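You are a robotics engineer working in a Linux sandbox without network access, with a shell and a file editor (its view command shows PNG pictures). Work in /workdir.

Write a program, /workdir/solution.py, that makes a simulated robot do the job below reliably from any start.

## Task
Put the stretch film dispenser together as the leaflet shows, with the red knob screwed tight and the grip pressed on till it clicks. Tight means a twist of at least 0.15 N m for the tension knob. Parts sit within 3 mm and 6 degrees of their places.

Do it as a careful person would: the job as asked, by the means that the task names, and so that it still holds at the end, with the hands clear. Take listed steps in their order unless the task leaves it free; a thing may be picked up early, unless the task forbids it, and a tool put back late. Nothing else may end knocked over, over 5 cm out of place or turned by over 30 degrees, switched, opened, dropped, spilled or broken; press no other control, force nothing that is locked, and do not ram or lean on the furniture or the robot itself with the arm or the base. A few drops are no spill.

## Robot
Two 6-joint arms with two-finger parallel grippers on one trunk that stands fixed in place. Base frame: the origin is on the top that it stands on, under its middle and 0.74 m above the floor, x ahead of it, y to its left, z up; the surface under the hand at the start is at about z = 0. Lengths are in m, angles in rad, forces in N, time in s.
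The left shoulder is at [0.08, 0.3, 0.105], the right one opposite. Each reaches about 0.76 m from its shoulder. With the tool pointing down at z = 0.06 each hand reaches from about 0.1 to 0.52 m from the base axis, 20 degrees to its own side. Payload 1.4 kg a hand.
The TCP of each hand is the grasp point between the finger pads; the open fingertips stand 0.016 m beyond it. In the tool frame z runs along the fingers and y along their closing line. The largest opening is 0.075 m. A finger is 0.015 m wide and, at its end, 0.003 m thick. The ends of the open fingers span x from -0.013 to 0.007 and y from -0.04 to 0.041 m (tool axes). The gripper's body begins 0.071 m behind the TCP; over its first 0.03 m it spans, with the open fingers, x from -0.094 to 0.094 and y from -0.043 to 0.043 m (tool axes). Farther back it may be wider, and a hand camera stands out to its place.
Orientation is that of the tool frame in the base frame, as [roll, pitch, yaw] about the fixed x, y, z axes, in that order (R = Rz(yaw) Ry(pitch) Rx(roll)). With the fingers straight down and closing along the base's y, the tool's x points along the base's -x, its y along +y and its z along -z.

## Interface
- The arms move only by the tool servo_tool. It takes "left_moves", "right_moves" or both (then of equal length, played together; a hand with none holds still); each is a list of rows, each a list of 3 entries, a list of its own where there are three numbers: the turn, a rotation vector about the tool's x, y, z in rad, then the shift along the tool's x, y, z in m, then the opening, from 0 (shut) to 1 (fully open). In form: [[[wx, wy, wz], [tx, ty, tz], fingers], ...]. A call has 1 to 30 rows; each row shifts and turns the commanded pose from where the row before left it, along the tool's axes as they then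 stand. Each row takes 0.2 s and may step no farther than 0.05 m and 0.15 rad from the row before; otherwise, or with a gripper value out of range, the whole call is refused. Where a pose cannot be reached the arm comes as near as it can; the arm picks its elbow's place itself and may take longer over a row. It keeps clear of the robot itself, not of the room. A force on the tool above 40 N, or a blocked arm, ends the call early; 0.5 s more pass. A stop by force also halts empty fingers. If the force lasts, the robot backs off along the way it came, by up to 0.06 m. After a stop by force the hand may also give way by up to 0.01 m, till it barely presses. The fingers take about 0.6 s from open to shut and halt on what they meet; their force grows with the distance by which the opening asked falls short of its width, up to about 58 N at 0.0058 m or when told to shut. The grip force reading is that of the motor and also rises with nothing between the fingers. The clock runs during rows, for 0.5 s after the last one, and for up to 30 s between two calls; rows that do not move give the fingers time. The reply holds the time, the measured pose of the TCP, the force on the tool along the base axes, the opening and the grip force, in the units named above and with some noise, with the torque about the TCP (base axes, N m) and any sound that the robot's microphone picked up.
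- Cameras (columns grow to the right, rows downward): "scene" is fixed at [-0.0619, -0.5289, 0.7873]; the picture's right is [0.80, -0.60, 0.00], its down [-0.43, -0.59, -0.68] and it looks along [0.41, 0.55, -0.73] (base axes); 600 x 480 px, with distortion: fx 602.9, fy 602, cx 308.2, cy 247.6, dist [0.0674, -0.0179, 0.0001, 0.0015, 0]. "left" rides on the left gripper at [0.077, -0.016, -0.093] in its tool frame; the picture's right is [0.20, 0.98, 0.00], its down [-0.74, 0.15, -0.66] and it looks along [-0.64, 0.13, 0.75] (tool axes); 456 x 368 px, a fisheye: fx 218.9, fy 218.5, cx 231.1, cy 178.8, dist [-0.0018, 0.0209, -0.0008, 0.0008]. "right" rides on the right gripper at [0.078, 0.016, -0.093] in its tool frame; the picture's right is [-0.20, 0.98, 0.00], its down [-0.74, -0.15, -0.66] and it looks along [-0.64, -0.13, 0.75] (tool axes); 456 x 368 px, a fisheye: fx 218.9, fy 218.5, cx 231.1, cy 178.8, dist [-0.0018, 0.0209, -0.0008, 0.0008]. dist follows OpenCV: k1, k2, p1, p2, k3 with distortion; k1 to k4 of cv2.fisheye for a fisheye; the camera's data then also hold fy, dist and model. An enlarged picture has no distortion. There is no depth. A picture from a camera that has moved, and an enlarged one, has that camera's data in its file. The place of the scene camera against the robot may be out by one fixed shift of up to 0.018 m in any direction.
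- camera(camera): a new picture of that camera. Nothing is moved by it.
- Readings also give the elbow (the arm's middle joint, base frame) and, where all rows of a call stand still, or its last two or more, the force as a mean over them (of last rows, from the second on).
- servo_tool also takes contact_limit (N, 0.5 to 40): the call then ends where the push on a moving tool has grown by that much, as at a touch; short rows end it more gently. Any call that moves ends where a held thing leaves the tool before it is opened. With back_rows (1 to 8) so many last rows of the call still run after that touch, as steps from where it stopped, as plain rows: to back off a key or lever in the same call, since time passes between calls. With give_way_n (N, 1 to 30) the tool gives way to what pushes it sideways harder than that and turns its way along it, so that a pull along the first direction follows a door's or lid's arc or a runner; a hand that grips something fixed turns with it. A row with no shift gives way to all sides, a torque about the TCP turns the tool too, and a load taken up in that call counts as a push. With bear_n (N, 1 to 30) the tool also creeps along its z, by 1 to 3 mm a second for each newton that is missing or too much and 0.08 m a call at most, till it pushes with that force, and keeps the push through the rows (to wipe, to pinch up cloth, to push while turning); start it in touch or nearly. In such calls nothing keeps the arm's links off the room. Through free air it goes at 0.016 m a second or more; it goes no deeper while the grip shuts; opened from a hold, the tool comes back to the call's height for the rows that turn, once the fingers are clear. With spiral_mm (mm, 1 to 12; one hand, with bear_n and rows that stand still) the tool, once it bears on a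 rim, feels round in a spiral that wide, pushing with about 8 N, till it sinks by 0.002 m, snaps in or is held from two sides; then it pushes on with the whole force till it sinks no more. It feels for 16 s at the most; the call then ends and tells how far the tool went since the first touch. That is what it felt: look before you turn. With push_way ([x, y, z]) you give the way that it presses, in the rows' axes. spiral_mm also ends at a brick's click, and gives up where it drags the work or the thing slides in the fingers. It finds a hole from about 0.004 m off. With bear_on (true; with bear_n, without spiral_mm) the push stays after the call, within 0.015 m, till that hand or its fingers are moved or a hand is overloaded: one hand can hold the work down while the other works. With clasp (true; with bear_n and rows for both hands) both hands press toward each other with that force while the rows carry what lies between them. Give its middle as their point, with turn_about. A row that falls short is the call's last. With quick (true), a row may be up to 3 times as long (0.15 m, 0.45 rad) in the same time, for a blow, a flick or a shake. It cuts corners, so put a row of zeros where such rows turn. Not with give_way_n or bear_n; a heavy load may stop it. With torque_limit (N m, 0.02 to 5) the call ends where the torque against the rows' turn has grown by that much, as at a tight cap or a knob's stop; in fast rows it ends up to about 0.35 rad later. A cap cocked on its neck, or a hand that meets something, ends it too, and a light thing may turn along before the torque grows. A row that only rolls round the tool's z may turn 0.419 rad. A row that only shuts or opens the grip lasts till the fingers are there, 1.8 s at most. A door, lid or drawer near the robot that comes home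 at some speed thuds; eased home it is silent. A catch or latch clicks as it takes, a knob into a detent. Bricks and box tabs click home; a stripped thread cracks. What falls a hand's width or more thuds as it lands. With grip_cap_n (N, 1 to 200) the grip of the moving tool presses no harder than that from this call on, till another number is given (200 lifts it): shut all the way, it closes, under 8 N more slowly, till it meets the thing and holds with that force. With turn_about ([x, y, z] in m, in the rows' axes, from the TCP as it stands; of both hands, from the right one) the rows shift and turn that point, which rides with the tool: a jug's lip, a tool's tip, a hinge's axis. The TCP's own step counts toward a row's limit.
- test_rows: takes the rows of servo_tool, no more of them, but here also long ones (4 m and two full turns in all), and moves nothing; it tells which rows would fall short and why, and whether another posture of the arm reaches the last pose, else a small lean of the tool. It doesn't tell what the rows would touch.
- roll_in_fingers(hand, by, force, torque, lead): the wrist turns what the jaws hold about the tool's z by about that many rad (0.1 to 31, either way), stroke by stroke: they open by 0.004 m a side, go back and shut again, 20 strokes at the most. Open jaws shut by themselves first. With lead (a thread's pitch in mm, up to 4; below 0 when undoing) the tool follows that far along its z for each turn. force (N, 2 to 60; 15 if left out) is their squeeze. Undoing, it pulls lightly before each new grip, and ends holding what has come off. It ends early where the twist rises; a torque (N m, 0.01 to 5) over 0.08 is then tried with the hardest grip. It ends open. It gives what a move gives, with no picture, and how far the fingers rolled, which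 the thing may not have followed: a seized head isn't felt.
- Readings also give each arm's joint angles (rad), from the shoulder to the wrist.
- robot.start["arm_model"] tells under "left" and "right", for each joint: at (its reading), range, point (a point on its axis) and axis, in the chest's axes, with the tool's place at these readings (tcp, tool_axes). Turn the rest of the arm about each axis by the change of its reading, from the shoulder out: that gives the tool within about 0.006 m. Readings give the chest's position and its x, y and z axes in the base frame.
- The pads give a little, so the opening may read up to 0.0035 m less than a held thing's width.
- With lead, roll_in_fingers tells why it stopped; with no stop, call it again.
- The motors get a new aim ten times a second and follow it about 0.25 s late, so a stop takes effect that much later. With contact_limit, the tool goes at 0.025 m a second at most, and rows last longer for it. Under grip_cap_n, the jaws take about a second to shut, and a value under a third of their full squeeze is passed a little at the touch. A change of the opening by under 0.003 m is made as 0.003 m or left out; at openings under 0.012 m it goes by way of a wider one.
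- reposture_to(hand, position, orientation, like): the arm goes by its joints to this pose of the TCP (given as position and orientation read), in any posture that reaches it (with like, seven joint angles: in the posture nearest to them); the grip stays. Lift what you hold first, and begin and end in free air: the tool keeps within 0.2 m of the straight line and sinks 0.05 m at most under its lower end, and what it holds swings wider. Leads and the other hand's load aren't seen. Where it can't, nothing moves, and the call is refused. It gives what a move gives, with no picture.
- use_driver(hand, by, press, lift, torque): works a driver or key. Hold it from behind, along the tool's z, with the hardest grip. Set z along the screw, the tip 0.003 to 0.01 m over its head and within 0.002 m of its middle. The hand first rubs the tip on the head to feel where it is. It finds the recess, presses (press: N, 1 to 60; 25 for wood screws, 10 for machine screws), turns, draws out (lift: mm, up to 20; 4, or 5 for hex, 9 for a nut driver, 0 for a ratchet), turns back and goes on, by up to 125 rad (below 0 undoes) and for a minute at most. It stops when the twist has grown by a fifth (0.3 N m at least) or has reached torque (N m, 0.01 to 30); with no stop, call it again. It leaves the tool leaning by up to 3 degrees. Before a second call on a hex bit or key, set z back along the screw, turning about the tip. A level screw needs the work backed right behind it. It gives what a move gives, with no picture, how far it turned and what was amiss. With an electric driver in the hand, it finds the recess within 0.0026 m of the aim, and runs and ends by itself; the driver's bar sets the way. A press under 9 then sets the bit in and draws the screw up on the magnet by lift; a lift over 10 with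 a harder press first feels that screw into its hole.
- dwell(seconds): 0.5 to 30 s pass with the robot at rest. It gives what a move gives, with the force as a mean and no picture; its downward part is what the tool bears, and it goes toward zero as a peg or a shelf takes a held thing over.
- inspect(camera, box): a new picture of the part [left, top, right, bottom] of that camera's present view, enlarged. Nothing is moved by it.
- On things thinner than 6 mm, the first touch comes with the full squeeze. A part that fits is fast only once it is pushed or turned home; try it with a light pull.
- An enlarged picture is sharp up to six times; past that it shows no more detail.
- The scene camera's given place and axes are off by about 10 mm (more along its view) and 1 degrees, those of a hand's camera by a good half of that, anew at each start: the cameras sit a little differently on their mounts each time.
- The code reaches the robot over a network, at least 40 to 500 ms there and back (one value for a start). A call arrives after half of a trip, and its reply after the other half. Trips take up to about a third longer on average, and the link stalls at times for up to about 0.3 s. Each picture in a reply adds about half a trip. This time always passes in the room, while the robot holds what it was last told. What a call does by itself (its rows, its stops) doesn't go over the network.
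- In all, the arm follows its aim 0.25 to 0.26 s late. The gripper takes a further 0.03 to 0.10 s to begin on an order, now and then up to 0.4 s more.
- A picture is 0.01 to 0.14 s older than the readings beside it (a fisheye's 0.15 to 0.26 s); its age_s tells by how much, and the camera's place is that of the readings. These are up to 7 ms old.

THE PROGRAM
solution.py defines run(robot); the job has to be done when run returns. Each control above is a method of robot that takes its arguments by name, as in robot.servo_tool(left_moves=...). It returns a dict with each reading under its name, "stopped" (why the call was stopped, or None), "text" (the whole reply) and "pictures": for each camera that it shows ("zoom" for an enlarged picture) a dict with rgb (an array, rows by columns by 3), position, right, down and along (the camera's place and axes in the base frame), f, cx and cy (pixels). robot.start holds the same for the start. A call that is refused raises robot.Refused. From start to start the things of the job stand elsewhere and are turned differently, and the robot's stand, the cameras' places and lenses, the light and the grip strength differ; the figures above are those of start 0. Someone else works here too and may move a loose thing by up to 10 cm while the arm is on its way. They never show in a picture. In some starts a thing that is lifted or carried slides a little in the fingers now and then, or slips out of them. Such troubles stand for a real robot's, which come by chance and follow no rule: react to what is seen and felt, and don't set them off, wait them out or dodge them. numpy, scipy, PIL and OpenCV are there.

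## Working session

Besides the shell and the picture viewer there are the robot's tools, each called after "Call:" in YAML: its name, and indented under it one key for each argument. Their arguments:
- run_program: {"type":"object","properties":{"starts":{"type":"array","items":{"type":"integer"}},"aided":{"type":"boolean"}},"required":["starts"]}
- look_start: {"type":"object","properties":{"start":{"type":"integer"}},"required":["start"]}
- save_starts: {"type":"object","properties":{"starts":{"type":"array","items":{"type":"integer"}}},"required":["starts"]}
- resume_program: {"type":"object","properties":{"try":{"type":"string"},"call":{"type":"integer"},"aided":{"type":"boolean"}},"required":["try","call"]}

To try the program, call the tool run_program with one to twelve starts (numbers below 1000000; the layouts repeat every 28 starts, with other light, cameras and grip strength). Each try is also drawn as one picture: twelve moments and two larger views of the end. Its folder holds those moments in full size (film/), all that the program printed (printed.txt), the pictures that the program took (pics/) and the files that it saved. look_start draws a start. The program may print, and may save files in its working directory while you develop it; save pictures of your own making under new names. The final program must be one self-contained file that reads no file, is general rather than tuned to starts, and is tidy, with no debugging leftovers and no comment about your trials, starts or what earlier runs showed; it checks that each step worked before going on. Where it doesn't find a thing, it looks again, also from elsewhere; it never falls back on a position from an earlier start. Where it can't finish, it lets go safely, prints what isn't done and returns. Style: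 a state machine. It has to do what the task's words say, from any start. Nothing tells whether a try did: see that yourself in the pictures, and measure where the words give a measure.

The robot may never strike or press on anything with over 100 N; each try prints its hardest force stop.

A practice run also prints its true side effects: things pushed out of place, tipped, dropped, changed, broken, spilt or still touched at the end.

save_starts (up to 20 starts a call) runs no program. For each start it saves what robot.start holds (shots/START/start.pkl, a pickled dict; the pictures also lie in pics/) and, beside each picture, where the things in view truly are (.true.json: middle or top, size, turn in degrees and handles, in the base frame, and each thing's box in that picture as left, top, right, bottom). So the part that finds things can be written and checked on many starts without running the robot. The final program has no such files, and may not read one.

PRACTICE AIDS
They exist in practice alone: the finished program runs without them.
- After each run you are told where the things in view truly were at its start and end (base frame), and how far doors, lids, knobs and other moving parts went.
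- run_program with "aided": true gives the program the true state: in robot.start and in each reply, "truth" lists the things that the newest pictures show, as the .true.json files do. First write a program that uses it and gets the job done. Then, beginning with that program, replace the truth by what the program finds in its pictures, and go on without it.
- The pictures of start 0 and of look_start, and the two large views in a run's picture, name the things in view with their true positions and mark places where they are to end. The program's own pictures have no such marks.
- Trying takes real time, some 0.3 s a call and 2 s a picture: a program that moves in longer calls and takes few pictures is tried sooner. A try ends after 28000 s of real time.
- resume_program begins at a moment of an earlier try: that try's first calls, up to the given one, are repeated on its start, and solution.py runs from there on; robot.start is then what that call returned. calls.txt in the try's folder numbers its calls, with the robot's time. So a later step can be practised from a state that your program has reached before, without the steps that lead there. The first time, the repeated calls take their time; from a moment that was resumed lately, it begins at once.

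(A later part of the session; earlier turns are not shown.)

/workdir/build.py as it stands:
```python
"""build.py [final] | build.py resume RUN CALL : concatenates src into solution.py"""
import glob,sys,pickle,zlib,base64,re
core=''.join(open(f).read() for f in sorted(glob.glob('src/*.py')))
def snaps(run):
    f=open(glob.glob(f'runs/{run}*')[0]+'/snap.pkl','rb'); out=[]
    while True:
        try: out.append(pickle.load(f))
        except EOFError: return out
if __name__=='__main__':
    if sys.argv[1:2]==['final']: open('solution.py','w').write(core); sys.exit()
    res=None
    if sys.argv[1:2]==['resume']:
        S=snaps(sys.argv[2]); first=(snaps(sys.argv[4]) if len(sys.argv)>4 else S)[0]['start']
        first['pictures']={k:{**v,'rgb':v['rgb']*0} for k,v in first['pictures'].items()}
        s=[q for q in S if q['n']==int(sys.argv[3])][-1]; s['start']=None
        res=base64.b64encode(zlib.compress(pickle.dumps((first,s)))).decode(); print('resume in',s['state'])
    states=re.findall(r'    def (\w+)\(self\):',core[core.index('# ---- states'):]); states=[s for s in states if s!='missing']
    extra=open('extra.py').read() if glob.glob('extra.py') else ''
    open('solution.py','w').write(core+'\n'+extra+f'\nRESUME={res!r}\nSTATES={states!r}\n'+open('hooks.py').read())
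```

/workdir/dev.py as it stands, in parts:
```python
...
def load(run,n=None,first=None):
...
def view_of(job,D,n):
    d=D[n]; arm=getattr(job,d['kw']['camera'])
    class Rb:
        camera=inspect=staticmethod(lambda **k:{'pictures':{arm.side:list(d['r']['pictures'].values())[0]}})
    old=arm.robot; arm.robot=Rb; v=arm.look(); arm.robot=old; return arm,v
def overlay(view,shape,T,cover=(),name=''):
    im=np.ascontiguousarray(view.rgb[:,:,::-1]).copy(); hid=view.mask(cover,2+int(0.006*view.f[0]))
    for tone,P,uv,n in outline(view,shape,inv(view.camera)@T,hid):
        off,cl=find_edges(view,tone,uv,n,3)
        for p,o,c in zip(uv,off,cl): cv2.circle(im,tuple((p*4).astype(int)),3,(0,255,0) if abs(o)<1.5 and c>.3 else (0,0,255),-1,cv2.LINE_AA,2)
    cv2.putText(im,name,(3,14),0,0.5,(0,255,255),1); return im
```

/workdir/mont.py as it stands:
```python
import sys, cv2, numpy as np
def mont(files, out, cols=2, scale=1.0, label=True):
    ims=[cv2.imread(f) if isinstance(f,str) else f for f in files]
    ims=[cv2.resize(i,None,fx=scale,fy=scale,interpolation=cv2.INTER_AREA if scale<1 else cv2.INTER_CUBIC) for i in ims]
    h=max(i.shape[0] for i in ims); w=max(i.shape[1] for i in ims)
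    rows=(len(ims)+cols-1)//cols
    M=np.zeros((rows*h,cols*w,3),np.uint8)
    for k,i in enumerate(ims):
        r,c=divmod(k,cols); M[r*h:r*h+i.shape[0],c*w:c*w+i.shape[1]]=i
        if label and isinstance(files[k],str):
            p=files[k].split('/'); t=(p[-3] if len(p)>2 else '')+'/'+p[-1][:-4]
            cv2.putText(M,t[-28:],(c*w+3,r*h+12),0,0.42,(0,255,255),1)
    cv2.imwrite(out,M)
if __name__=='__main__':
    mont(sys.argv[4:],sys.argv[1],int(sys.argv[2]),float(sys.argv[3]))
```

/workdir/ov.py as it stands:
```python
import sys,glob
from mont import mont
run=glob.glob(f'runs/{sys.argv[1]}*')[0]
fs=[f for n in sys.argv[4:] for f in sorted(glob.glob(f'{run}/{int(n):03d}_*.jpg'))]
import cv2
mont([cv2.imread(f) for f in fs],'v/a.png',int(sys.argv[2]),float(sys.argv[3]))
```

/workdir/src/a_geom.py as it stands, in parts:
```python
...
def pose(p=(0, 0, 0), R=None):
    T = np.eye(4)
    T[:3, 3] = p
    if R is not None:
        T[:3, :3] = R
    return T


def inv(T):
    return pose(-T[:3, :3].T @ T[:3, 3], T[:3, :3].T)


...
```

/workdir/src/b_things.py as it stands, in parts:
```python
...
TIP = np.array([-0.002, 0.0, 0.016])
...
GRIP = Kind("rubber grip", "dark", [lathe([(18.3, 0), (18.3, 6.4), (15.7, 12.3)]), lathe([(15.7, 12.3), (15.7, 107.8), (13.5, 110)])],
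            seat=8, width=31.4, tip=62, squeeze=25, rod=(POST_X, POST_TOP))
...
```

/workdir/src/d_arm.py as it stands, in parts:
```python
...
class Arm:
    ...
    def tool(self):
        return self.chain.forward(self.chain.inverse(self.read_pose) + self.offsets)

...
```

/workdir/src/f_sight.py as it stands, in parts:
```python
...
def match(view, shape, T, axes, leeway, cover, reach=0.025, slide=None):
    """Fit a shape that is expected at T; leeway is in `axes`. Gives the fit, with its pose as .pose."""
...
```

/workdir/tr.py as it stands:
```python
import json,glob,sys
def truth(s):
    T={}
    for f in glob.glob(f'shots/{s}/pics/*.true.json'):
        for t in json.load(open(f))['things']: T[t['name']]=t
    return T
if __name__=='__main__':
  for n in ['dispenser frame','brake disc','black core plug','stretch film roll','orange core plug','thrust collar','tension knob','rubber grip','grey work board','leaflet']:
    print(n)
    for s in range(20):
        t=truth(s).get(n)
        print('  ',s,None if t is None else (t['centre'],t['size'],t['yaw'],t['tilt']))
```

View /workdir/start0/pics/000_scene.png

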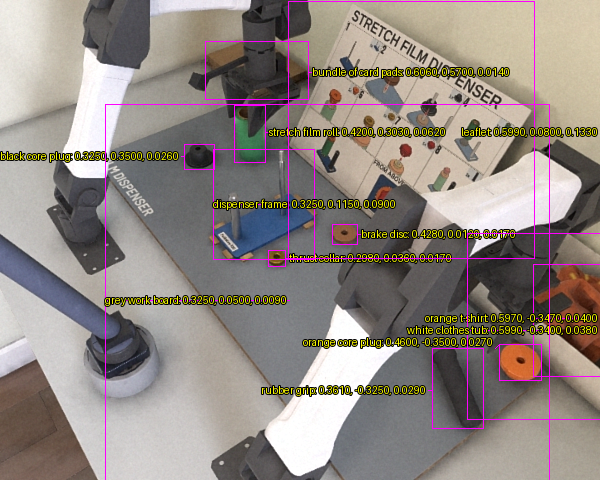

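```bash
cd /workdir && sed -n '/#405 /,/#429 /p' runs/012_start4/log.txt | cut -c1-170; echo ......; sed -n '/#667 /,/#673 /p' runs/012_start4/log.txt | cut -c1-170; echo; sed -n '/683_see_loose/,/#708/p' runs/012_start4/log.txt | cut -c1-260
```

```text
 #405 747.0s l sweep<screw n17 {'torque_limit': 0.3} [365.8 120.7 172.9] F [0.0, -1.5, 0.2] Tz -0.03 w 0.042 33.0 stopped in row 15 (left hand): the torque grew by the am
 #406 748.3s l sweep<tighten n3  [366.  121.1 172.9] F [-0.5, -0.7, -0.1] Tz 0.19 w 0.042 33.2  
 #407 749.5s l sweep<tighten n3  [366.  120.8 172.9] F [-1.2, -0.2, -1.3] Tz 0.28 w 0.042 33.7  
 #408 750.8s l sweep<tighten n3  [366.1 121.  173. ] F [0.2, -0.5, 0.2] Tz 0.25 w 0.042 32.8  
 #409 752.1s l sweep<tighten n3  [366.  121.5 173.3] F [-0.7, -0.3, -1.2] Tz 0.19 w 0.0419 32.4  
 #410 753.4s l sweep<tighten n3  [366.2 122.4 173. ] F [-2.6, 0.7, -2.1] Tz 0.2 w 0.0413 29.5  
 #411 754.7s l sweep<tighten n3  [366.9 122.  173.1] F [-0.5, 0.1, -1.7] Tz 0.09 w 0.0408 31.2  
 #412 755.9s l open<screw n2  [366.6 120.7 173.4] F [-1.2, 0.2, -1.0] Tz 0.05 w 0.0558 0.1  
 #413 759.8s l sweep<screw n16  [360.4 108.7 179. ] F [0.0, 1.5, -0.6] Tz 0.01 w 0.0558 0.0  
414_see_knob ok 0.85 n193  [ 39.2  -0.6 140.7] [-0.2  0. ] dyaw 12 [0.367, 0.115, 0.165] -158.0 0 frame [0.325, 0.115, 0.09] 180.0 0
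 #415 762.5s l sweep<screw n5  [361.9 114.6 171.9] F [2.0, -0.2, 1.8] Tz 0.03 w 0.0558 0.1  
 #416 764.4s l shut<screw n3 {'grip_cap_n': 40} [362.  115.5 171.7] F [0.2, -0.1, -0.9] Tz 0.01 w 0.0421 35.2  
 #417 765.5s l sweep<screw n12 {'torque_limit': 0.3} [361.3 115.7 172. ] F [0.0, 0.4, -0.8] Tz -0.12 w 0.042 35.5 stopped in row 2 (left hand): the torque grew by the amo
 #418 766.7s l sweep<tighten n3  [361.4 115.8 172.1] F [-0.1, -0.2, -0.2] Tz 0.19 w 0.042 35.1  
 #419 768.0s l sweep<tighten n3  [361.5 117.1 172.1] F [-2.0, 0.1, -0.6] Tz 0.28 w 0.0419 33.8  
 #420 769.3s l sweep<tighten n3  [361.  117.2 172.3] F [0.4, 0.5, -0.5] Tz 0.2 w 0.0413 32.4  
 #421 771.0s l sweep<tighten n3  [360.6 118.1 172.3] F [-1.1, -2.0, 0.5] Tz 0.18 w 0.0408 33.3  
 #422 772.8s l sweep<tighten n3  [360.2 119.5 172.5] F [-1.3, 0.1, 0.0] Tz -0.11 w 0.0391 33.6  
 #423 774.1s l open<screw n2  [362.7 117.6 173.3] F [-0.6, -1.1, -0.3] Tz -0.02 w 0.0562 0.2  
 #424 776.6s l sweep<screw n9  [365.6 109.2 176.3] F [-0.8, 0.1, -0.6] Tz -0.01 w 0.0562 0.2  
425_see_knob ok 0.86 n179  [ 38.8  -0.8 140.8] [0.1 0.2] dyaw 18 [0.367, 0.115, 0.165] -158.0 0 frame [0.325, 0.115, 0.09] 180.0 0
 #426 779.6s l sweep<screw n6  [361.4 113.6 172.5] F [1.4, -1.6, 1.3] Tz 0.04 w 0.0562 0.0  
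 #427 781.2s l shut<screw n3 {'grip_cap_n': 40} [361.6 115.7 172.3] F [-0.5, 0.1, -0.4] Tz -0.01 w 0.0421 35.8  
 #428 782.3s l sweep<screw n12 {'torque_limit': 0.3} [361.8 115.6 172.1] F [-1.1, 0.9, 0.2] Tz -0.16 w 0.0421 35.7 stopped in row 2 (left hand): the torque grew by the am
 #429 783.6s l sweep<tighten n3  [362.  116.2 172.2] F [-0.2, -0.6, -0.2] Tz 0.2 w 0.0421 36.0  
......
 #667 1142.8s l sweep<screw n11 {'torque_limit': 0.3} [363.9 116.4 171.6] F [-0.9, 1.3, -0.1] Tz -0.23 w 0.042 35.7 stopped in row 2 (left hand): the torque grew by the a
 #668 1144.1s l sweep<tighten n3  [363.8 116.5 171.7] F [0.5, -2.2, 0.3] Tz 0.27 w 0.0419 35.6  
 #669 1145.4s l sweep<tighten n3  [363.  116.1 171.9] F [0.8, -1.3, -0.3] Tz 0.47 w 0.042 35.9  
 #670 1146.6s l sweep<tighten n3  [363.  116.2 172.1] F [1.3, -2.5, -0.3] Tz 0.51 w 0.042 35.7  
 #671 1147.9s l open<screw n2  [363.  116.5 172.2] F [0.6, -1.1, -0.4] Tz 0.05 w 0.056 0.1  
672_see_knob ok 0.90 n203  [ 39.9  -0.7 141.3] [-0.   0.2] dyaw 1 [0.367, 0.114, 0.165] -168.0 0 frame [0.325, 0.115, 0.09] 179.0 0
 #673 1150.1s l line<line n2  [359.  118.  211.4] F [-4.0, 2.6, -3.7] Tz 0.01 w 0.056 0.2  

683_see_loose ok 1.00 n194  right rubber grip [ 267.9 -295.9   23.6] shift [-0.1 -0.4  0.7] up -0.0 tilt [55.1 15.7] err [11.8 -0.8 -6.5] ttilt 91
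 #684 1165.6s r line<line n4  [ 315.9 -278.9   40.4] F [0.8, 0.9, 0.3] Tz -0.03 w 0.054 0.1  
      miss [-0.1  0.   0.7] [-0.1 -0.  -0.2]
 #685 1166.7s r line<line n2  [ 315.9 -278.4   35.9] F [-3.2, -0.8, 0.2] Tz -0.04 w 0.054 0.0  
      miss [-0.2  0.6 -0.8] [-0.1  0.1 -0.1]
 #686 1167.7s r line<line n2  [ 315.7 -279.4   36.2] F [-0.1, 1.1, -0.4] Tz 0.0 w 0.054 0.1  
      miss [-0.4 -0.5 -0.6] [ 0.2  0.2 -0.2]
 #687 1168.8s r line<line n2  [ 316.5 -279.2   35.9] F [0.8, 0.3, -0.9] Tz -0.03 w 0.054 0.0  
      miss [ 0.5 -0.3 -0.8] [ 0.2 -0.1  0.1]
 #688 1171.5s r shut<pick n3 {'grip_cap_n': 25} [ 316.4 -279.5   36. ] F [0.1, -0.4, -0.5] Tz 0.03 w 0.0254 20.5  
 #689 1173.3s r line<line n6  [ 315.7 -279.4   68. ] F [1.1, 0.7, -0.9] Tz 0.0 w 0.025 20.8  
      miss [-0.4  0.1 -3. ] [0.  0.2 0.3] foot [ -82.3 -415.3   44. ]
690_see_load ok 0.57 n91  right rubber grip held [60.8  3.   6.9] axis [-88.1  -0.6] err [11.5  1.1 -5.3] ttilt 92
== thread rubber grip right call 690 cpu 41
 #691 1180.8s r travel<thread n30  [339.1  61.1 219.3] F [2.7, 2.1, -0.1] Tz -0.04 w 0.025 21.3  
 #692 1182.9s r travel<thread n7  [278.3 109.4 198. ] F [0.6, 0.6, 1.2] Tz -0.03 w 0.025 21.0  
 #693 1184.1s r line<line n3  [277.9 109.7 187.1] F [0.3, -0.3, -0.8] Tz 0.01 w 0.025 20.9  
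      miss [-0.5  0.6  0.5] [ 0.1  0.1 -0.2] foot [-56.5   0.8 121.6]
 #694 1189.5s l travel<watch n23  [189.3 209.1 200.1] F [0.5, 1.4, -0.2] Tz -0.06 w 0.075 0.1  
695_see_load ok 0.90 n132  right rubber grip held [58.9 -3.4 25.9] axis [-86.9  -0.2] err [24.4 19.4  6.4] ttilt 1
696_see_frame ok 0.61 n234 {'orange': 0.09, 'steel': 0.66, 'brass': 0.43, 'green': 0.93, 'red': 0.06} right shift at tip [ 3.5 -3.2  1. ] tilt [-0.5 -0.4] err [17.2  6.1  0.4] ttilt 0
697_see_frame ok 0.81 n386 {'steel': 0.93, 'brass': 1.0, 'green': 0.77, 'blue': 0.76, 'dark': 0.65, 'red': 0.67, 'orange': 0.97, 'brown': 0.86} left shift at tip [-4.9 -1.1 -0.5] tilt [ 0.2 -0.2] err [11.3  3.2  0.3] ttilt 0
698_see_from_side NO 0.11 n22  own [-47.   12.8 122.8] [0.4 1.8]
   fused [-47.   12.8 122.8] [0.4 1.8] middle [-46.7  14.5 177.8] truly [-54.   3. 172.] 1
 #699 1194.0s r line<line n7  [268.1  97.4 177.2] F [1.1, 1.6, 0.9] Tz 0.0 w 0.025 21.8  
      miss [ 1.2  0.6 -1.5] [ 0.  -0.3  0.5] foot [-54.8   0.8 114.6]
 #700 1194.9s r line<line n1  [267.1  96.8 177.1] F [0.2, 0.7, 0.7] Tz 0.04 w 0.025 21.1  
      miss [ 0.1 -0.   2.4] [ 0.3 -0.  -0.3] foot [-55.8   0.2 114.5]
 #701 1196.2s r line<line n3  [266.8  96.6 176.6] F [0.5, -0.4, 0.6] Tz 0.01 w 0.025 20.9  
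      miss [-0.3 -0.4  5.9] [ 0.8 -0.3 -0.3] foot [-55.8   0.4 114.4]
 #702 1197.7s r line<line n4  [268.1  97.  176.2] F [-0.7, -1.6, 2.1] Tz -0.01 w 0.025 21.2  
      miss [ 0.9 -0.1  9.5] [ 1.5 -0.9 -0.3] foot [-54.    1.4 114.5]
 #703 1199.4s r line<line n5  [268.9  98.2 175.8] F [-0.9, -1.2, 0.5] Tz -0.03 w 0.0251 21.3  
      miss [ 1.6  0.9 13.1] [ 2.3 -1.6  0. ] foot [-52.9   3.4 114.6]
 #704 1201.5s r line<line n7 {'contact_limit': 10} [267.5 100.6 173.8] F [-0.2, -2.0, 5.7] Tz -0.02 w 0.025 20.6  
      miss [-0.3  2.6 32.7] [ 5.3 -3.1  0.3] foot [-53.4   8.2 114.6]
 #705 1204.9s r line<line n11 {'contact_limit': 10} [268.5  98.8 178.1] F [-0.2, -0.1, 0.6] Tz 0.01 w 0.0247 21.7 stopped in row 11 (right hand): the arm was blocked; the commanded pose is now the measured one ['stops so far: 1', 'stopped in row 11 (right hand
      miss [ 0.1 -0.2 58.4] [10.8 -5.5 -0.2] foot [-50.4  10.4 122.8]
 #706 1206.7s r open<thread n2  [267.4  99.6 172.5] F [-0.6, -0.4, 0.3] Tz -0.02 w 0.0545 8.1  ['stops so far: 1']
 #707 1208.1s r line<line n7  [250.6  68.1 182.3] F [0.7, 0.1, -3.3] Tz 0.05 w 0.0537 0.0 stopped in row 4 (right hand): the held thing left the tool; the commanded pose is now the measured one ['stops so far: 1', 'stopped in row 4 (right hand): the held thing
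      miss [11.2 21.8 -9.9] [-0.7  0.  -0. ]
708_see_frame NO 0.55 n272 {'brass': 1.0, 'green': 0.8, 'blue': 0.7, 'dark': 0.14, 'red': 0.71, 'orange': 0.97, 'brown': 0.14} left shift at tip [-2.2 -0.8 -1. ] tilt [ 0.4 -0.4] err [13.8  3.8  0. ] ttilt 0
see_fitted no view
== press rubber grip right call 708 cpu 44
 #709 1215.7s r travel<park n30  [ 423.2 -297.   204.7] F [-3.3, -0.7, -3.0] Tz 0.06 w 0.0537 0.0  ['stops so far: 1']
 #710 1219.0s r travel<park n13  [ 269.3 -394.8  257.3] F [-1.1, 0.2, -0.5] Tz 0.04 w 0.0537 0.0  ['stops so far: 1']
 #711 1223.2s l travel<press n17  [274.8 123.5 177.5] F [0.8, -0.1, -0.4] Tz 0.03 w 0.054 0.0  ['stops so far: 1']
712_see_frame NO 0.50 n185 {'brass': 0.94, 'green': 0.78, 'blue': 0.54, 'dark': 0.17, 'red': 0.29, 'orange': 0.97} left shift at tip [-4.7 -1.5 -1.3] tilt [0.1 0.2] err [11.6  2.  -0.5] ttilt 0
see_fitted no view
 #713 1225.9s l line<line n7  [274.6 122.8 128.9] F [2.1, -1.1, 0.8] Tz 0.01 w 0.054 0.1  ['stops so far: 1']
      miss [-0.6 -0.7  0.8] [-0.   0.1 -0. ]
 #714 1227.0s l line<line n2  [274.8 123.3 127.7] F [0.3, 0.1, 0.3] Tz 0.02 w 0.054 0.1  ['stops so far: 1']
      miss [-0.4 -0.2 -0.4] [-0.   0.1 -0. ]
 #715 1229.2s l shut<press n3 {'grip_cap_n': 50} [269.7 121.4 127.6] F [-1.3, -0.5, 0.1] Tz 0.05 w 0.0155 46.4  ['stops so far: 1']
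 #716 1231.9s l press<<module> n10 {'bear_n': 8} [269.5 121.4 126.8] F [-1.4, -0.2, 10.9] Tz 0.02 w 0.0155 47.1  ['stops so far: 1']
see_load no view
 #718 1234.8s l press<<module> n10 {'bear_n': 15} [268.7 120.6 126.4] F [-2.8, 1.5, 15.3] Tz 0.02 w 0.0155 46.9  ['stops so far: 1']
see_load no view
 #720 1237.8s l press<<module> n10 {'bear_n': 22} [268.5 120.1 125.5] F [-3.9, 3.7, 22.3] Tz -0.02 w 0.0155 46.3  ['stops so far: 1']
see_load no view
 #722 1240.7s l press<<module> n10 {'bear_n': 30} [268.6 119.1 118.6] F [-4.8, 5.4, 28.5] Tz 0.06 w 0.0156 47.7  ['stops so far: 1']
see_load no view
 #724 1241.9s l line<line n1  [268.8 119.  119. ] F [-7.3, 7.4, 23.6] Tz -0.04 w 0.0156 47.4  ['stops so far: 1']
      miss [ 0.2 -0.1 -4.6] [ 0.  0. -0.] foot [-61.4  -7.8   7.3]
 #725 1243.2s l open<press n2  [277.2 113.1  81. ] F [-1.2, 1.4, 0.0] Tz 0.02 w 0.0536 0.0  ['stops so far: 1']
 #726 1244.6s l line<line n4  [278.8 111.9 128.2] F [1.1, -0.1, 0.1] Tz 0.0 w 0.0536 0.1  ['stops so far: 1']
      miss [ 1.7 -1.2 -2.8] [ 0.  -0.3 -0.4]
727_see_frame NO 0.48 n160 {'brass': 1.0, 'green': 0.87, 'blue': 0.52, 'dark': 0.13, 'red': 0.44, 'orange': 0.92} left shift at tip [-5.4 -0.4 -0.7] tilt [-0.2  0.3] err [10.4  3.  -0.1] ttilt 0
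see_fitted no view
== choose rubber grip left call 727 cpu 46
== finish  left call 727 cpu 46
 #728 1250.5s l travel<park n21  [279.4 393.6 260.3] F [0.0, -0.6, 0.1] Tz -0.04 w 0.0536 0.0  ['stops so far: 1']
END calls 728 cpu 45.759472992
```

```bash
cd /workdir && python3 ov.py 012 3 0.8 683 690 695 696 697 698 && ls runs/012_start4 runs/012_start4/film | head -30 | tr '\n' ' '
```

```text
runs/012_start4: 300_see_knob.jpg 306_see_knob.jpg 312_see_knob.jpg 318_see_knob.jpg 324_see_knob.jpg 330_see_knob.jpg 336_see_knob.jpg 342_see_knob.jpg 348_see_knob.jpg 354_see_knob.jpg 360_see_knob.jpg 366_see_knob.jpg 372_see_knob.jpg 378_see_knob.jpg 384_see_knob.jpg 390_see_knob.jpg 396_see_knob.jpg 402_see_knob.jpg 414_see_knob.jpg 425_see_knob.jpg 437_see_knob.jpg 448_see_knob.jpg 459_see_knob.jpg 470_see_knob.jpg 482_see_knob.jpg 493_see_knob.jpg 504_see_knob.jpg 515_see_knob.jpg 528_see_knob.jpg 
```

View /workdir/v/a.png

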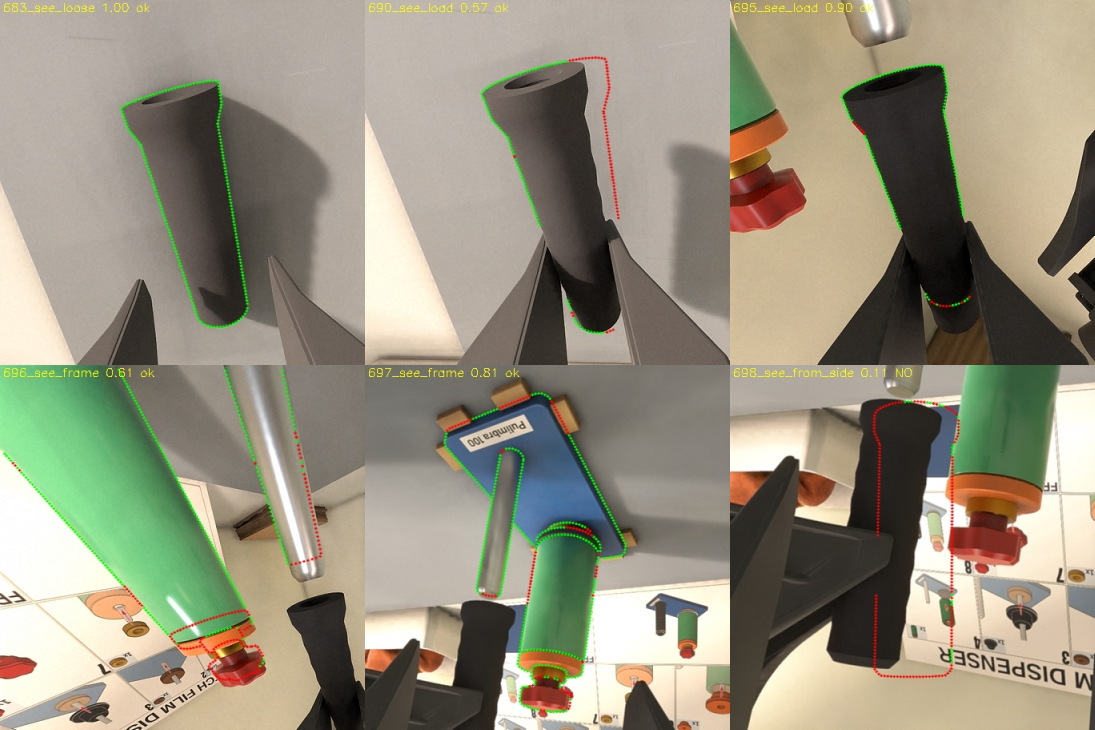

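```bash
cd /workdir && python3 - <<'E'
from tr import truth
for s in (0,4,5): 
    T=truth(s); print(T['rubber grip'],T['dispenser frame']['size'],T['tension knob'])
E
grep -n "shut<" runs/010_start4/log.txt | cut -c1-150 | head -14; grep -n "shut<\|Tz 0.[3-9]\|Tz 1" runs/011_start4/log.txt | cut -c1-150 | tail -22; python3 ov.py 012 3 0.8 300 402 414 425 664 672
```

```text
{'name': 'rubber grip', 'centre': [0.361, -0.325, 0.029], 'size': [0.036, 0.036, 0.11], 'yaw': -114.0, 'tilt': 91, 'foot_top_z': [0.01, 0.048]} [0.17, 0.08, 0.156] {'name': 'tension knob', 'centre': [0.411, -0.182, 0.025], 'size': [0.043, 0.037, 0.025], 'yaw': -159.0, 'tilt': 0, 'foot_top_z': [0.012, 0.037]}
{'name': 'rubber grip', 'centre': [0.312, -0.291, 0.029], 'size': [0.036, 0.036, 0.11], 'yaw': 15.0, 'tilt': 91, 'foot_top_z': [0.01, 0.048]} [0.17, 0.08, 0.156] {'name': 'tension knob', 'centre': [0.42, -0.331, 0.025], 'size': [0.043, 0.037, 0.025], 'yaw': -180.0, 'tilt': 0, 'foot_top_z': [0.012, 0.037]}
{'name': 'rubber grip', 'centre': [0.3, -0.328, 0.029], 'size': [0.036, 0.036, 0.11], 'yaw': -45.0, 'tilt': 91, 'foot_top_z': [0.01, 0.048]} [0.17, 0.08, 0.156] {'name': 'tension knob', 'centre': [0.453, -0.206, 0.025], 'size': [0.043, 0.037, 0.025], 'yaw': 154.0, 'tilt': 0, 'foot_top_z': [0.012, 0.037]}
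17: #152 271.3s l shut<pick n3 {'grip_cap_n': 20} [436.7 317.   82.4] F [-0.3, 0.1, -0.2] Tz -0.01 w 0.0556 17.8  
68: #183 318.8s r shut<pick n3 {'grip_cap_n': 40} [ 444.  -185.7   46.9] F [-0.3, -0.2, 0.1] Tz 0.02 w 0.0542 34.1  
94: #199 349.2s l shut<pick n3 {'grip_cap_n': 40} [265.  -45.5  50. ] F [1.5, -0.4, 1.3] Tz 0.01 w 0.0547 37.2  
143: #229 394.3s l shut<pick n3 {'grip_cap_n': 40} [334.3  17.8  30.4] F [-0.7, 0.1, 0.0] Tz 0.01 w 0.0281 38.1  
191: #260 439.4s r shut<pick n3 {'grip_cap_n': 40} [ 414.2 -327.6   30. ] F [-0.7, -0.5, -0.1] Tz 0.0 w 0.0421 37.0  
222: #279 476.7s l shut<pick n3 {'grip_cap_n': 40} [265.5 -17.   33.7] F [0.1, -0.6, 0.7] Tz -0.01 w 0.042 36.3  
258: #304 519.5s l shut<screw n3 {'grip_cap_n': 40} [362.4 112.4 181.1] F [0.7, 0.0, 0.7] Tz -0.01 w 0.0367 35.7  
265: #310 532.3s l shut<screw n3 {'grip_cap_n': 40} [361.8 112.1 179.4] F [0.1, 0.4, 0.4] Tz 0.0 w 0.0367 37.9  
84: #363 648.7s l shut<screw n3 {'grip_cap_n': 40} [362.6 111.6 176.1] F [0.7, 0.3, -0.4] Tz -0.01 w 0.042 33.4  
91: #369 662.1s l shut<screw n3 {'grip_cap_n': 40} [362.8 111.6 176.2] F [-1.6, 1.5, -0.1] Tz 0.02 w 0.0419 36.1  
98: #375 675.9s l shut<screw n3 {'grip_cap_n': 40} [362.3 111.5 175.9] F [-0.1, 0.3, 0.5] Tz -0.02 w 0.0419 36.1  
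105: #381 689.0s l shut<screw n3 {'grip_cap_n': 40} [362.9 111.3 175.9] F [0.6, 0.3, 0.6] Tz -0.05 w 0.0419 35.5  
112: #387 702.5s l shut<screw n3 {'grip_cap_n': 40} [362.8 111.4 175.4] F [-0.3, 0.1, 0.4] Tz -0.04 w 0.0417 35.8  
119: #393 715.7s l shut<screw n3 {'grip_cap_n': 40} [362.2 111.2 174.8] F [-1.1, 0.8, -0.6] Tz -0.02 w 0.0416 33.8  
126: #399 729.0s l shut<screw n3 {'grip_cap_n': 40} [361.6 110.8 175.1] F [-0.5, 1.2, -0.2] Tz -0.08 w 0.0415 35.7  
133: #405 742.2s l shut<screw n3 {'grip_cap_n': 40} [362.5 111.3 173.6] F [0.2, 1.3, 0.3] Tz 0.01 w 0.0413 34.1  
134: #406 747.7s l sweep<screw n17 {'torque_limit': 0.3} [368.9 126.4 173.5] F [1.4, -1.2, -0.3] Tz 0.34 w 0.0367 33.1  
140: #411 757.0s l shut<screw n3 {'grip_cap_n': 40} [362.8 110.9 173.9] F [-0.4, 1.0, 0.7] Tz 0.01 w 0.0365 37.6  
150: #418 764.8s l line<line n3  [362.8 113.4 173.8] F [0.3, -2.4, 0.8] Tz 0.35 w 0.0367 38.0  
153: #420 767.0s l line<line n3  [362.7 114.1 173.7] F [0.3, -2.0, 2.0] Tz 0.42 w 0.0367 38.2  
156: #422 769.4s l line<line n3  [362.5 114.2 173.6] F [1.0, -1.4, 0.3] Tz 0.45 w 0.0367 37.8  
159: #424 771.6s l line<line n3  [362.4 114.7 173.8] F [0.5, -2.6, 1.0] Tz 0.5 w 0.0367 37.9  
162: #426 773.6s l line<line n3  [362.4 114.4 173.7] F [0.8, -2.9, 0.6] Tz 0.58 w 0.0367 38.2  
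165: #428 775.7s l line<line n3  [362.3 115.  173.8] F [-0.7, -2.0, 0.4] Tz 0.68 w 0.0367 37.9  
168: #430 777.9s l line<line n3  [362.4 115.1 173.7] F [-0.9, -2.6, 0.6] Tz 0.73 w 0.0367 38.5  
171: #432 780.0s l line<line n3  [362.4 115.5 173.8] F [-0.2, -2.8, -0.1] Tz 0.75 w 0.0367 38.2  
174: #434 782.4s l line<line n3  [362.5 116.  173.9] F [-1.0, -2.2, 0.3] Tz 0.82 w 0.0367 38.0  
177: #436 784.6s l line<line n3  [362.6 116.5 174. ] F [-1.8, -2.7, 0.8] Tz 0.93 w 0.0367 38.7  
180: #438 786.8s l line<line n3  [362.5 117.3 174. ] F [-0.9, -3.5, 0.1] Tz 0.95 w 0.0367 38.7  
183: #440 789.0s l line<line n3  [362.6 118.  174.2] F [-2.9, -1.8, 0.1] Tz 1.09 w 0.0367 38.8  
```

View /workdir/v/a.png

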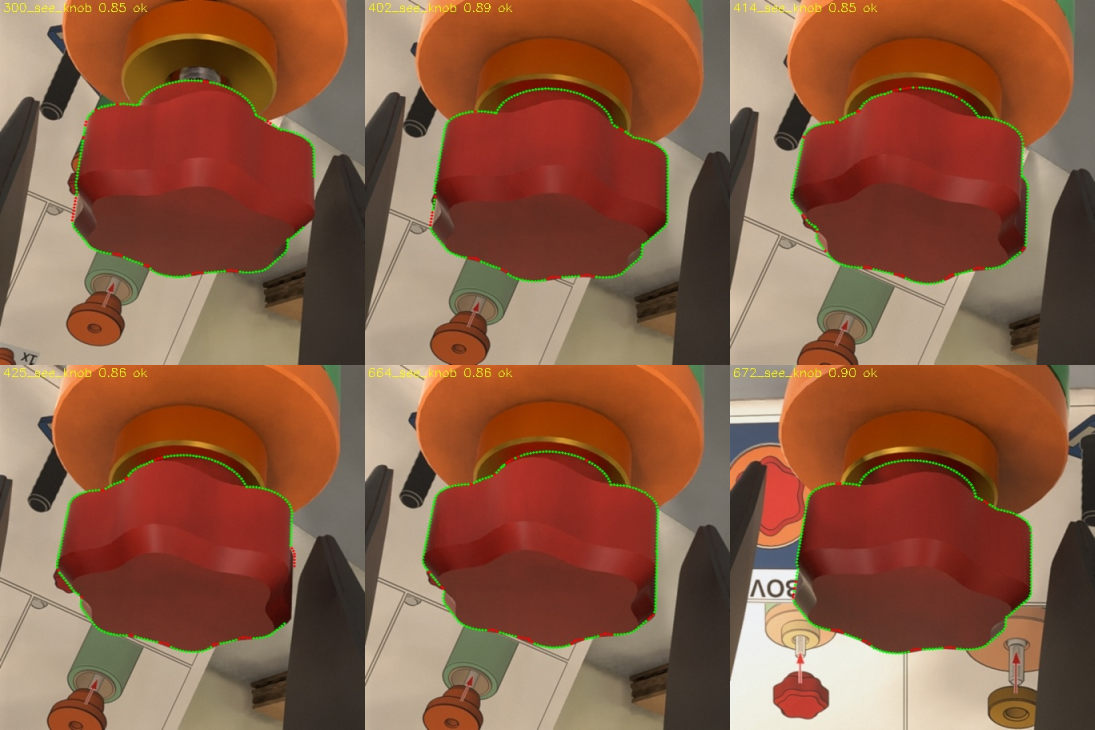

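```bash
cd /workdir && cat > t1.py <<'E'
from dev import *
job,D=load('012',698,'009')
ims=[]
for n in (683,690,695,698):
    arm,v=view_of(job,D,n); print(n,v.rgb.shape,v.f)
    g=(255*(v.rgb[:,:,::-1]/255.)**0.5).astype(np.uint8); ims.append(g)
mont(ims,'v/a.png',2,1.3)
E
python3 t1.py
```

```text
683 (456, 456, 3) [371.1 371.1]
690 (456, 456, 3) [356. 356.]
695 (456, 456, 3) [353.6 353.6]
698 (456, 456, 3) [717.2 717.2]
```

View /workdir/v/a.png

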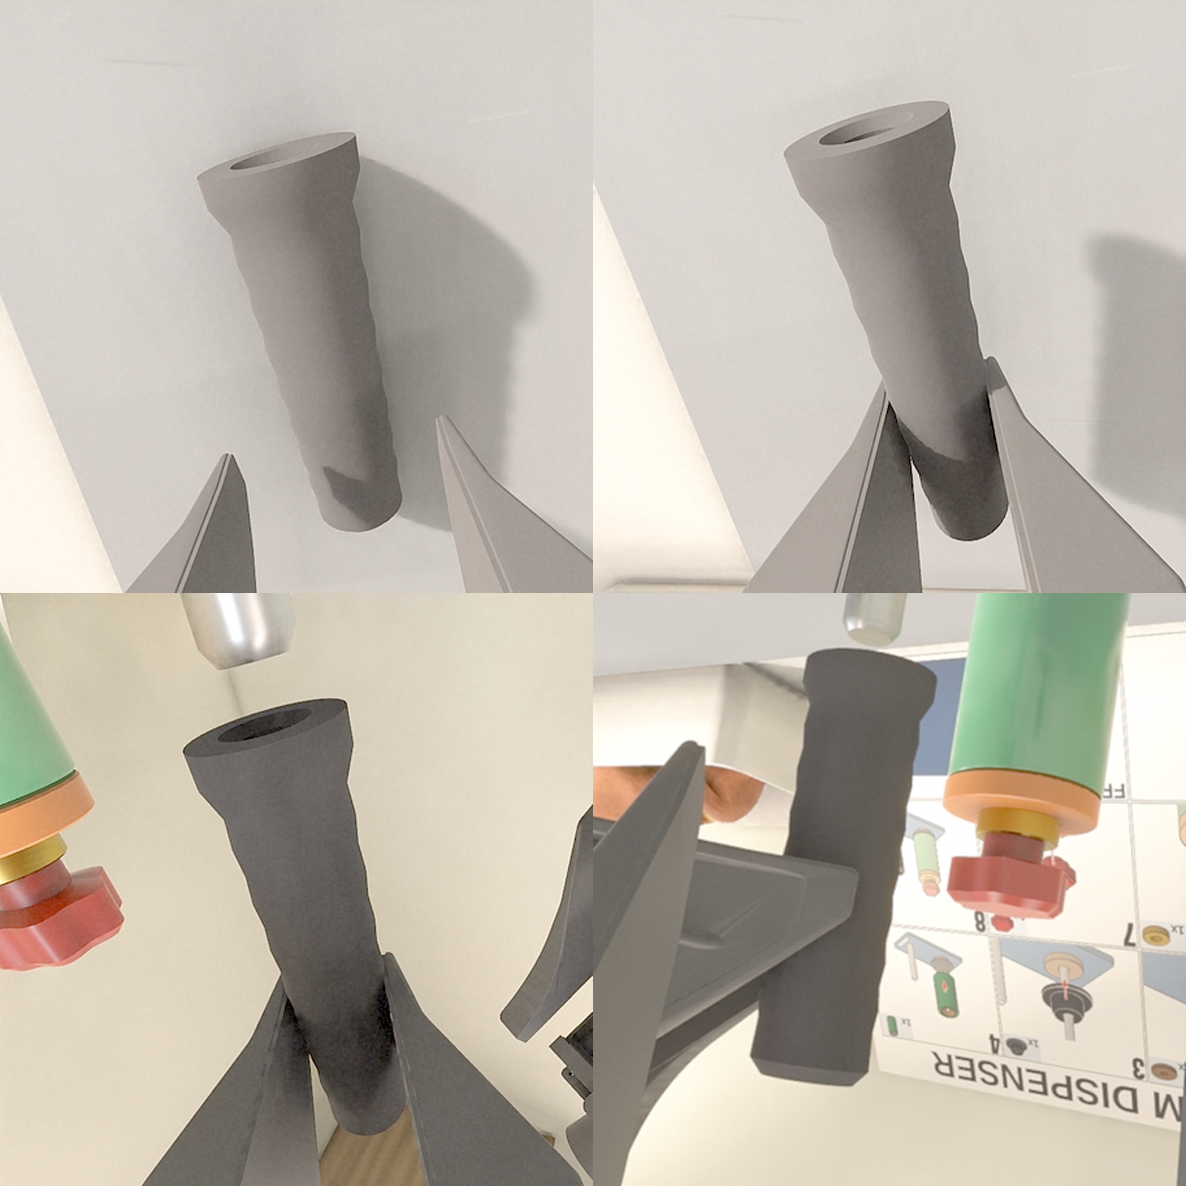

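```bash
cd /workdir && cat > t1.py <<'E'
from dev import *
job,D=load('012',695,'009')
R=job.right
def squashed(sy,sz):
    S=np.diag([sz,sy,1]); return [(t,b@S) for t,b in GRIP.shape]
held0=pose([0.061,0,0.007],np.array([[0,0,-1],[0,1,0],[1,0,0.]]))
ims=[]
for n in (690,695):
    arm,v=view_of(job,D,n)
    res=[]
    for sy in (0.76,0.8,0.84,0.88,0.92):
        for sz in (0.9,1.0,1.08,1.16):
            sh=squashed(sy,sz)
            f=max((match(v,sh,v.tool@held0,v.tool@pose(TIP),[0.008,0.002,0.008,0.03,0.12,0.015],v.fingers,r) for r in (0.025,0.06)),key=lambda f:f.support)
            res.append((round(f.support,2),sy,sz,(inv(v.tool)@f.pose)[:3,3]*1e3,f,sh))
    res.sort(key=lambda r:-r[0])
    for r in res[:6]: print(n,r[:4],np.degrees(np.arcsin((inv(v.tool)@r[4].pose)[1:3,2])))
    ims.append(overlay(v,res[0][5],res[0][4].pose,v.fingers))
mont(ims,'v/a.png',2,1.2)
E
python3 t1.py
```

```text
690 (np.float64(1.0), 0.8, 1.0, array([60.8,  0.3,  5.4])) [-0.4  2.7]
690 (np.float64(0.99), 0.8, 0.9, array([61.1,  0.4,  4.2])) [-0.3  2.4]
690 (np.float64(0.99), 0.84, 1.0, array([61. , -0.4,  8.9])) [0.  0.8]
690 (np.float64(0.99), 0.84, 1.08, array([60.7, -0.4,  9.7])) [-0.1  1.1]
690 (np.float64(0.99), 0.84, 1.16, array([60.5, -0.5, 10.7])) [-0.1  1.3]
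690 (np.float64(0.96), 0.88, 1.0, array([60.2, -1.1, 13.2])) [-0.2  2.5]
695 (np.float64(1.0), 0.8, 0.9, array([61.1,  0.4,  4.1])) [-0.4  2.4]
695 (np.float64(1.0), 0.84, 1.08, array([60.7, -0.4,  9.7])) [-0.1  1.1]
695 (np.float64(0.99), 0.8, 1.0, array([60.8,  0.3,  5.2])) [-0.5  2.7]
695 (np.float64(0.99), 0.84, 1.0, array([60.9, -0.4,  8.9])) [0.  0.8]
695 (np.float64(0.99), 0.84, 1.16, array([60.5, -0.5, 10.7])) [-0.1  1.2]
695 (np.float64(0.97), 0.88, 0.9, array([60.2, -1.1, 12.4])) [-0.3  3.2]
```

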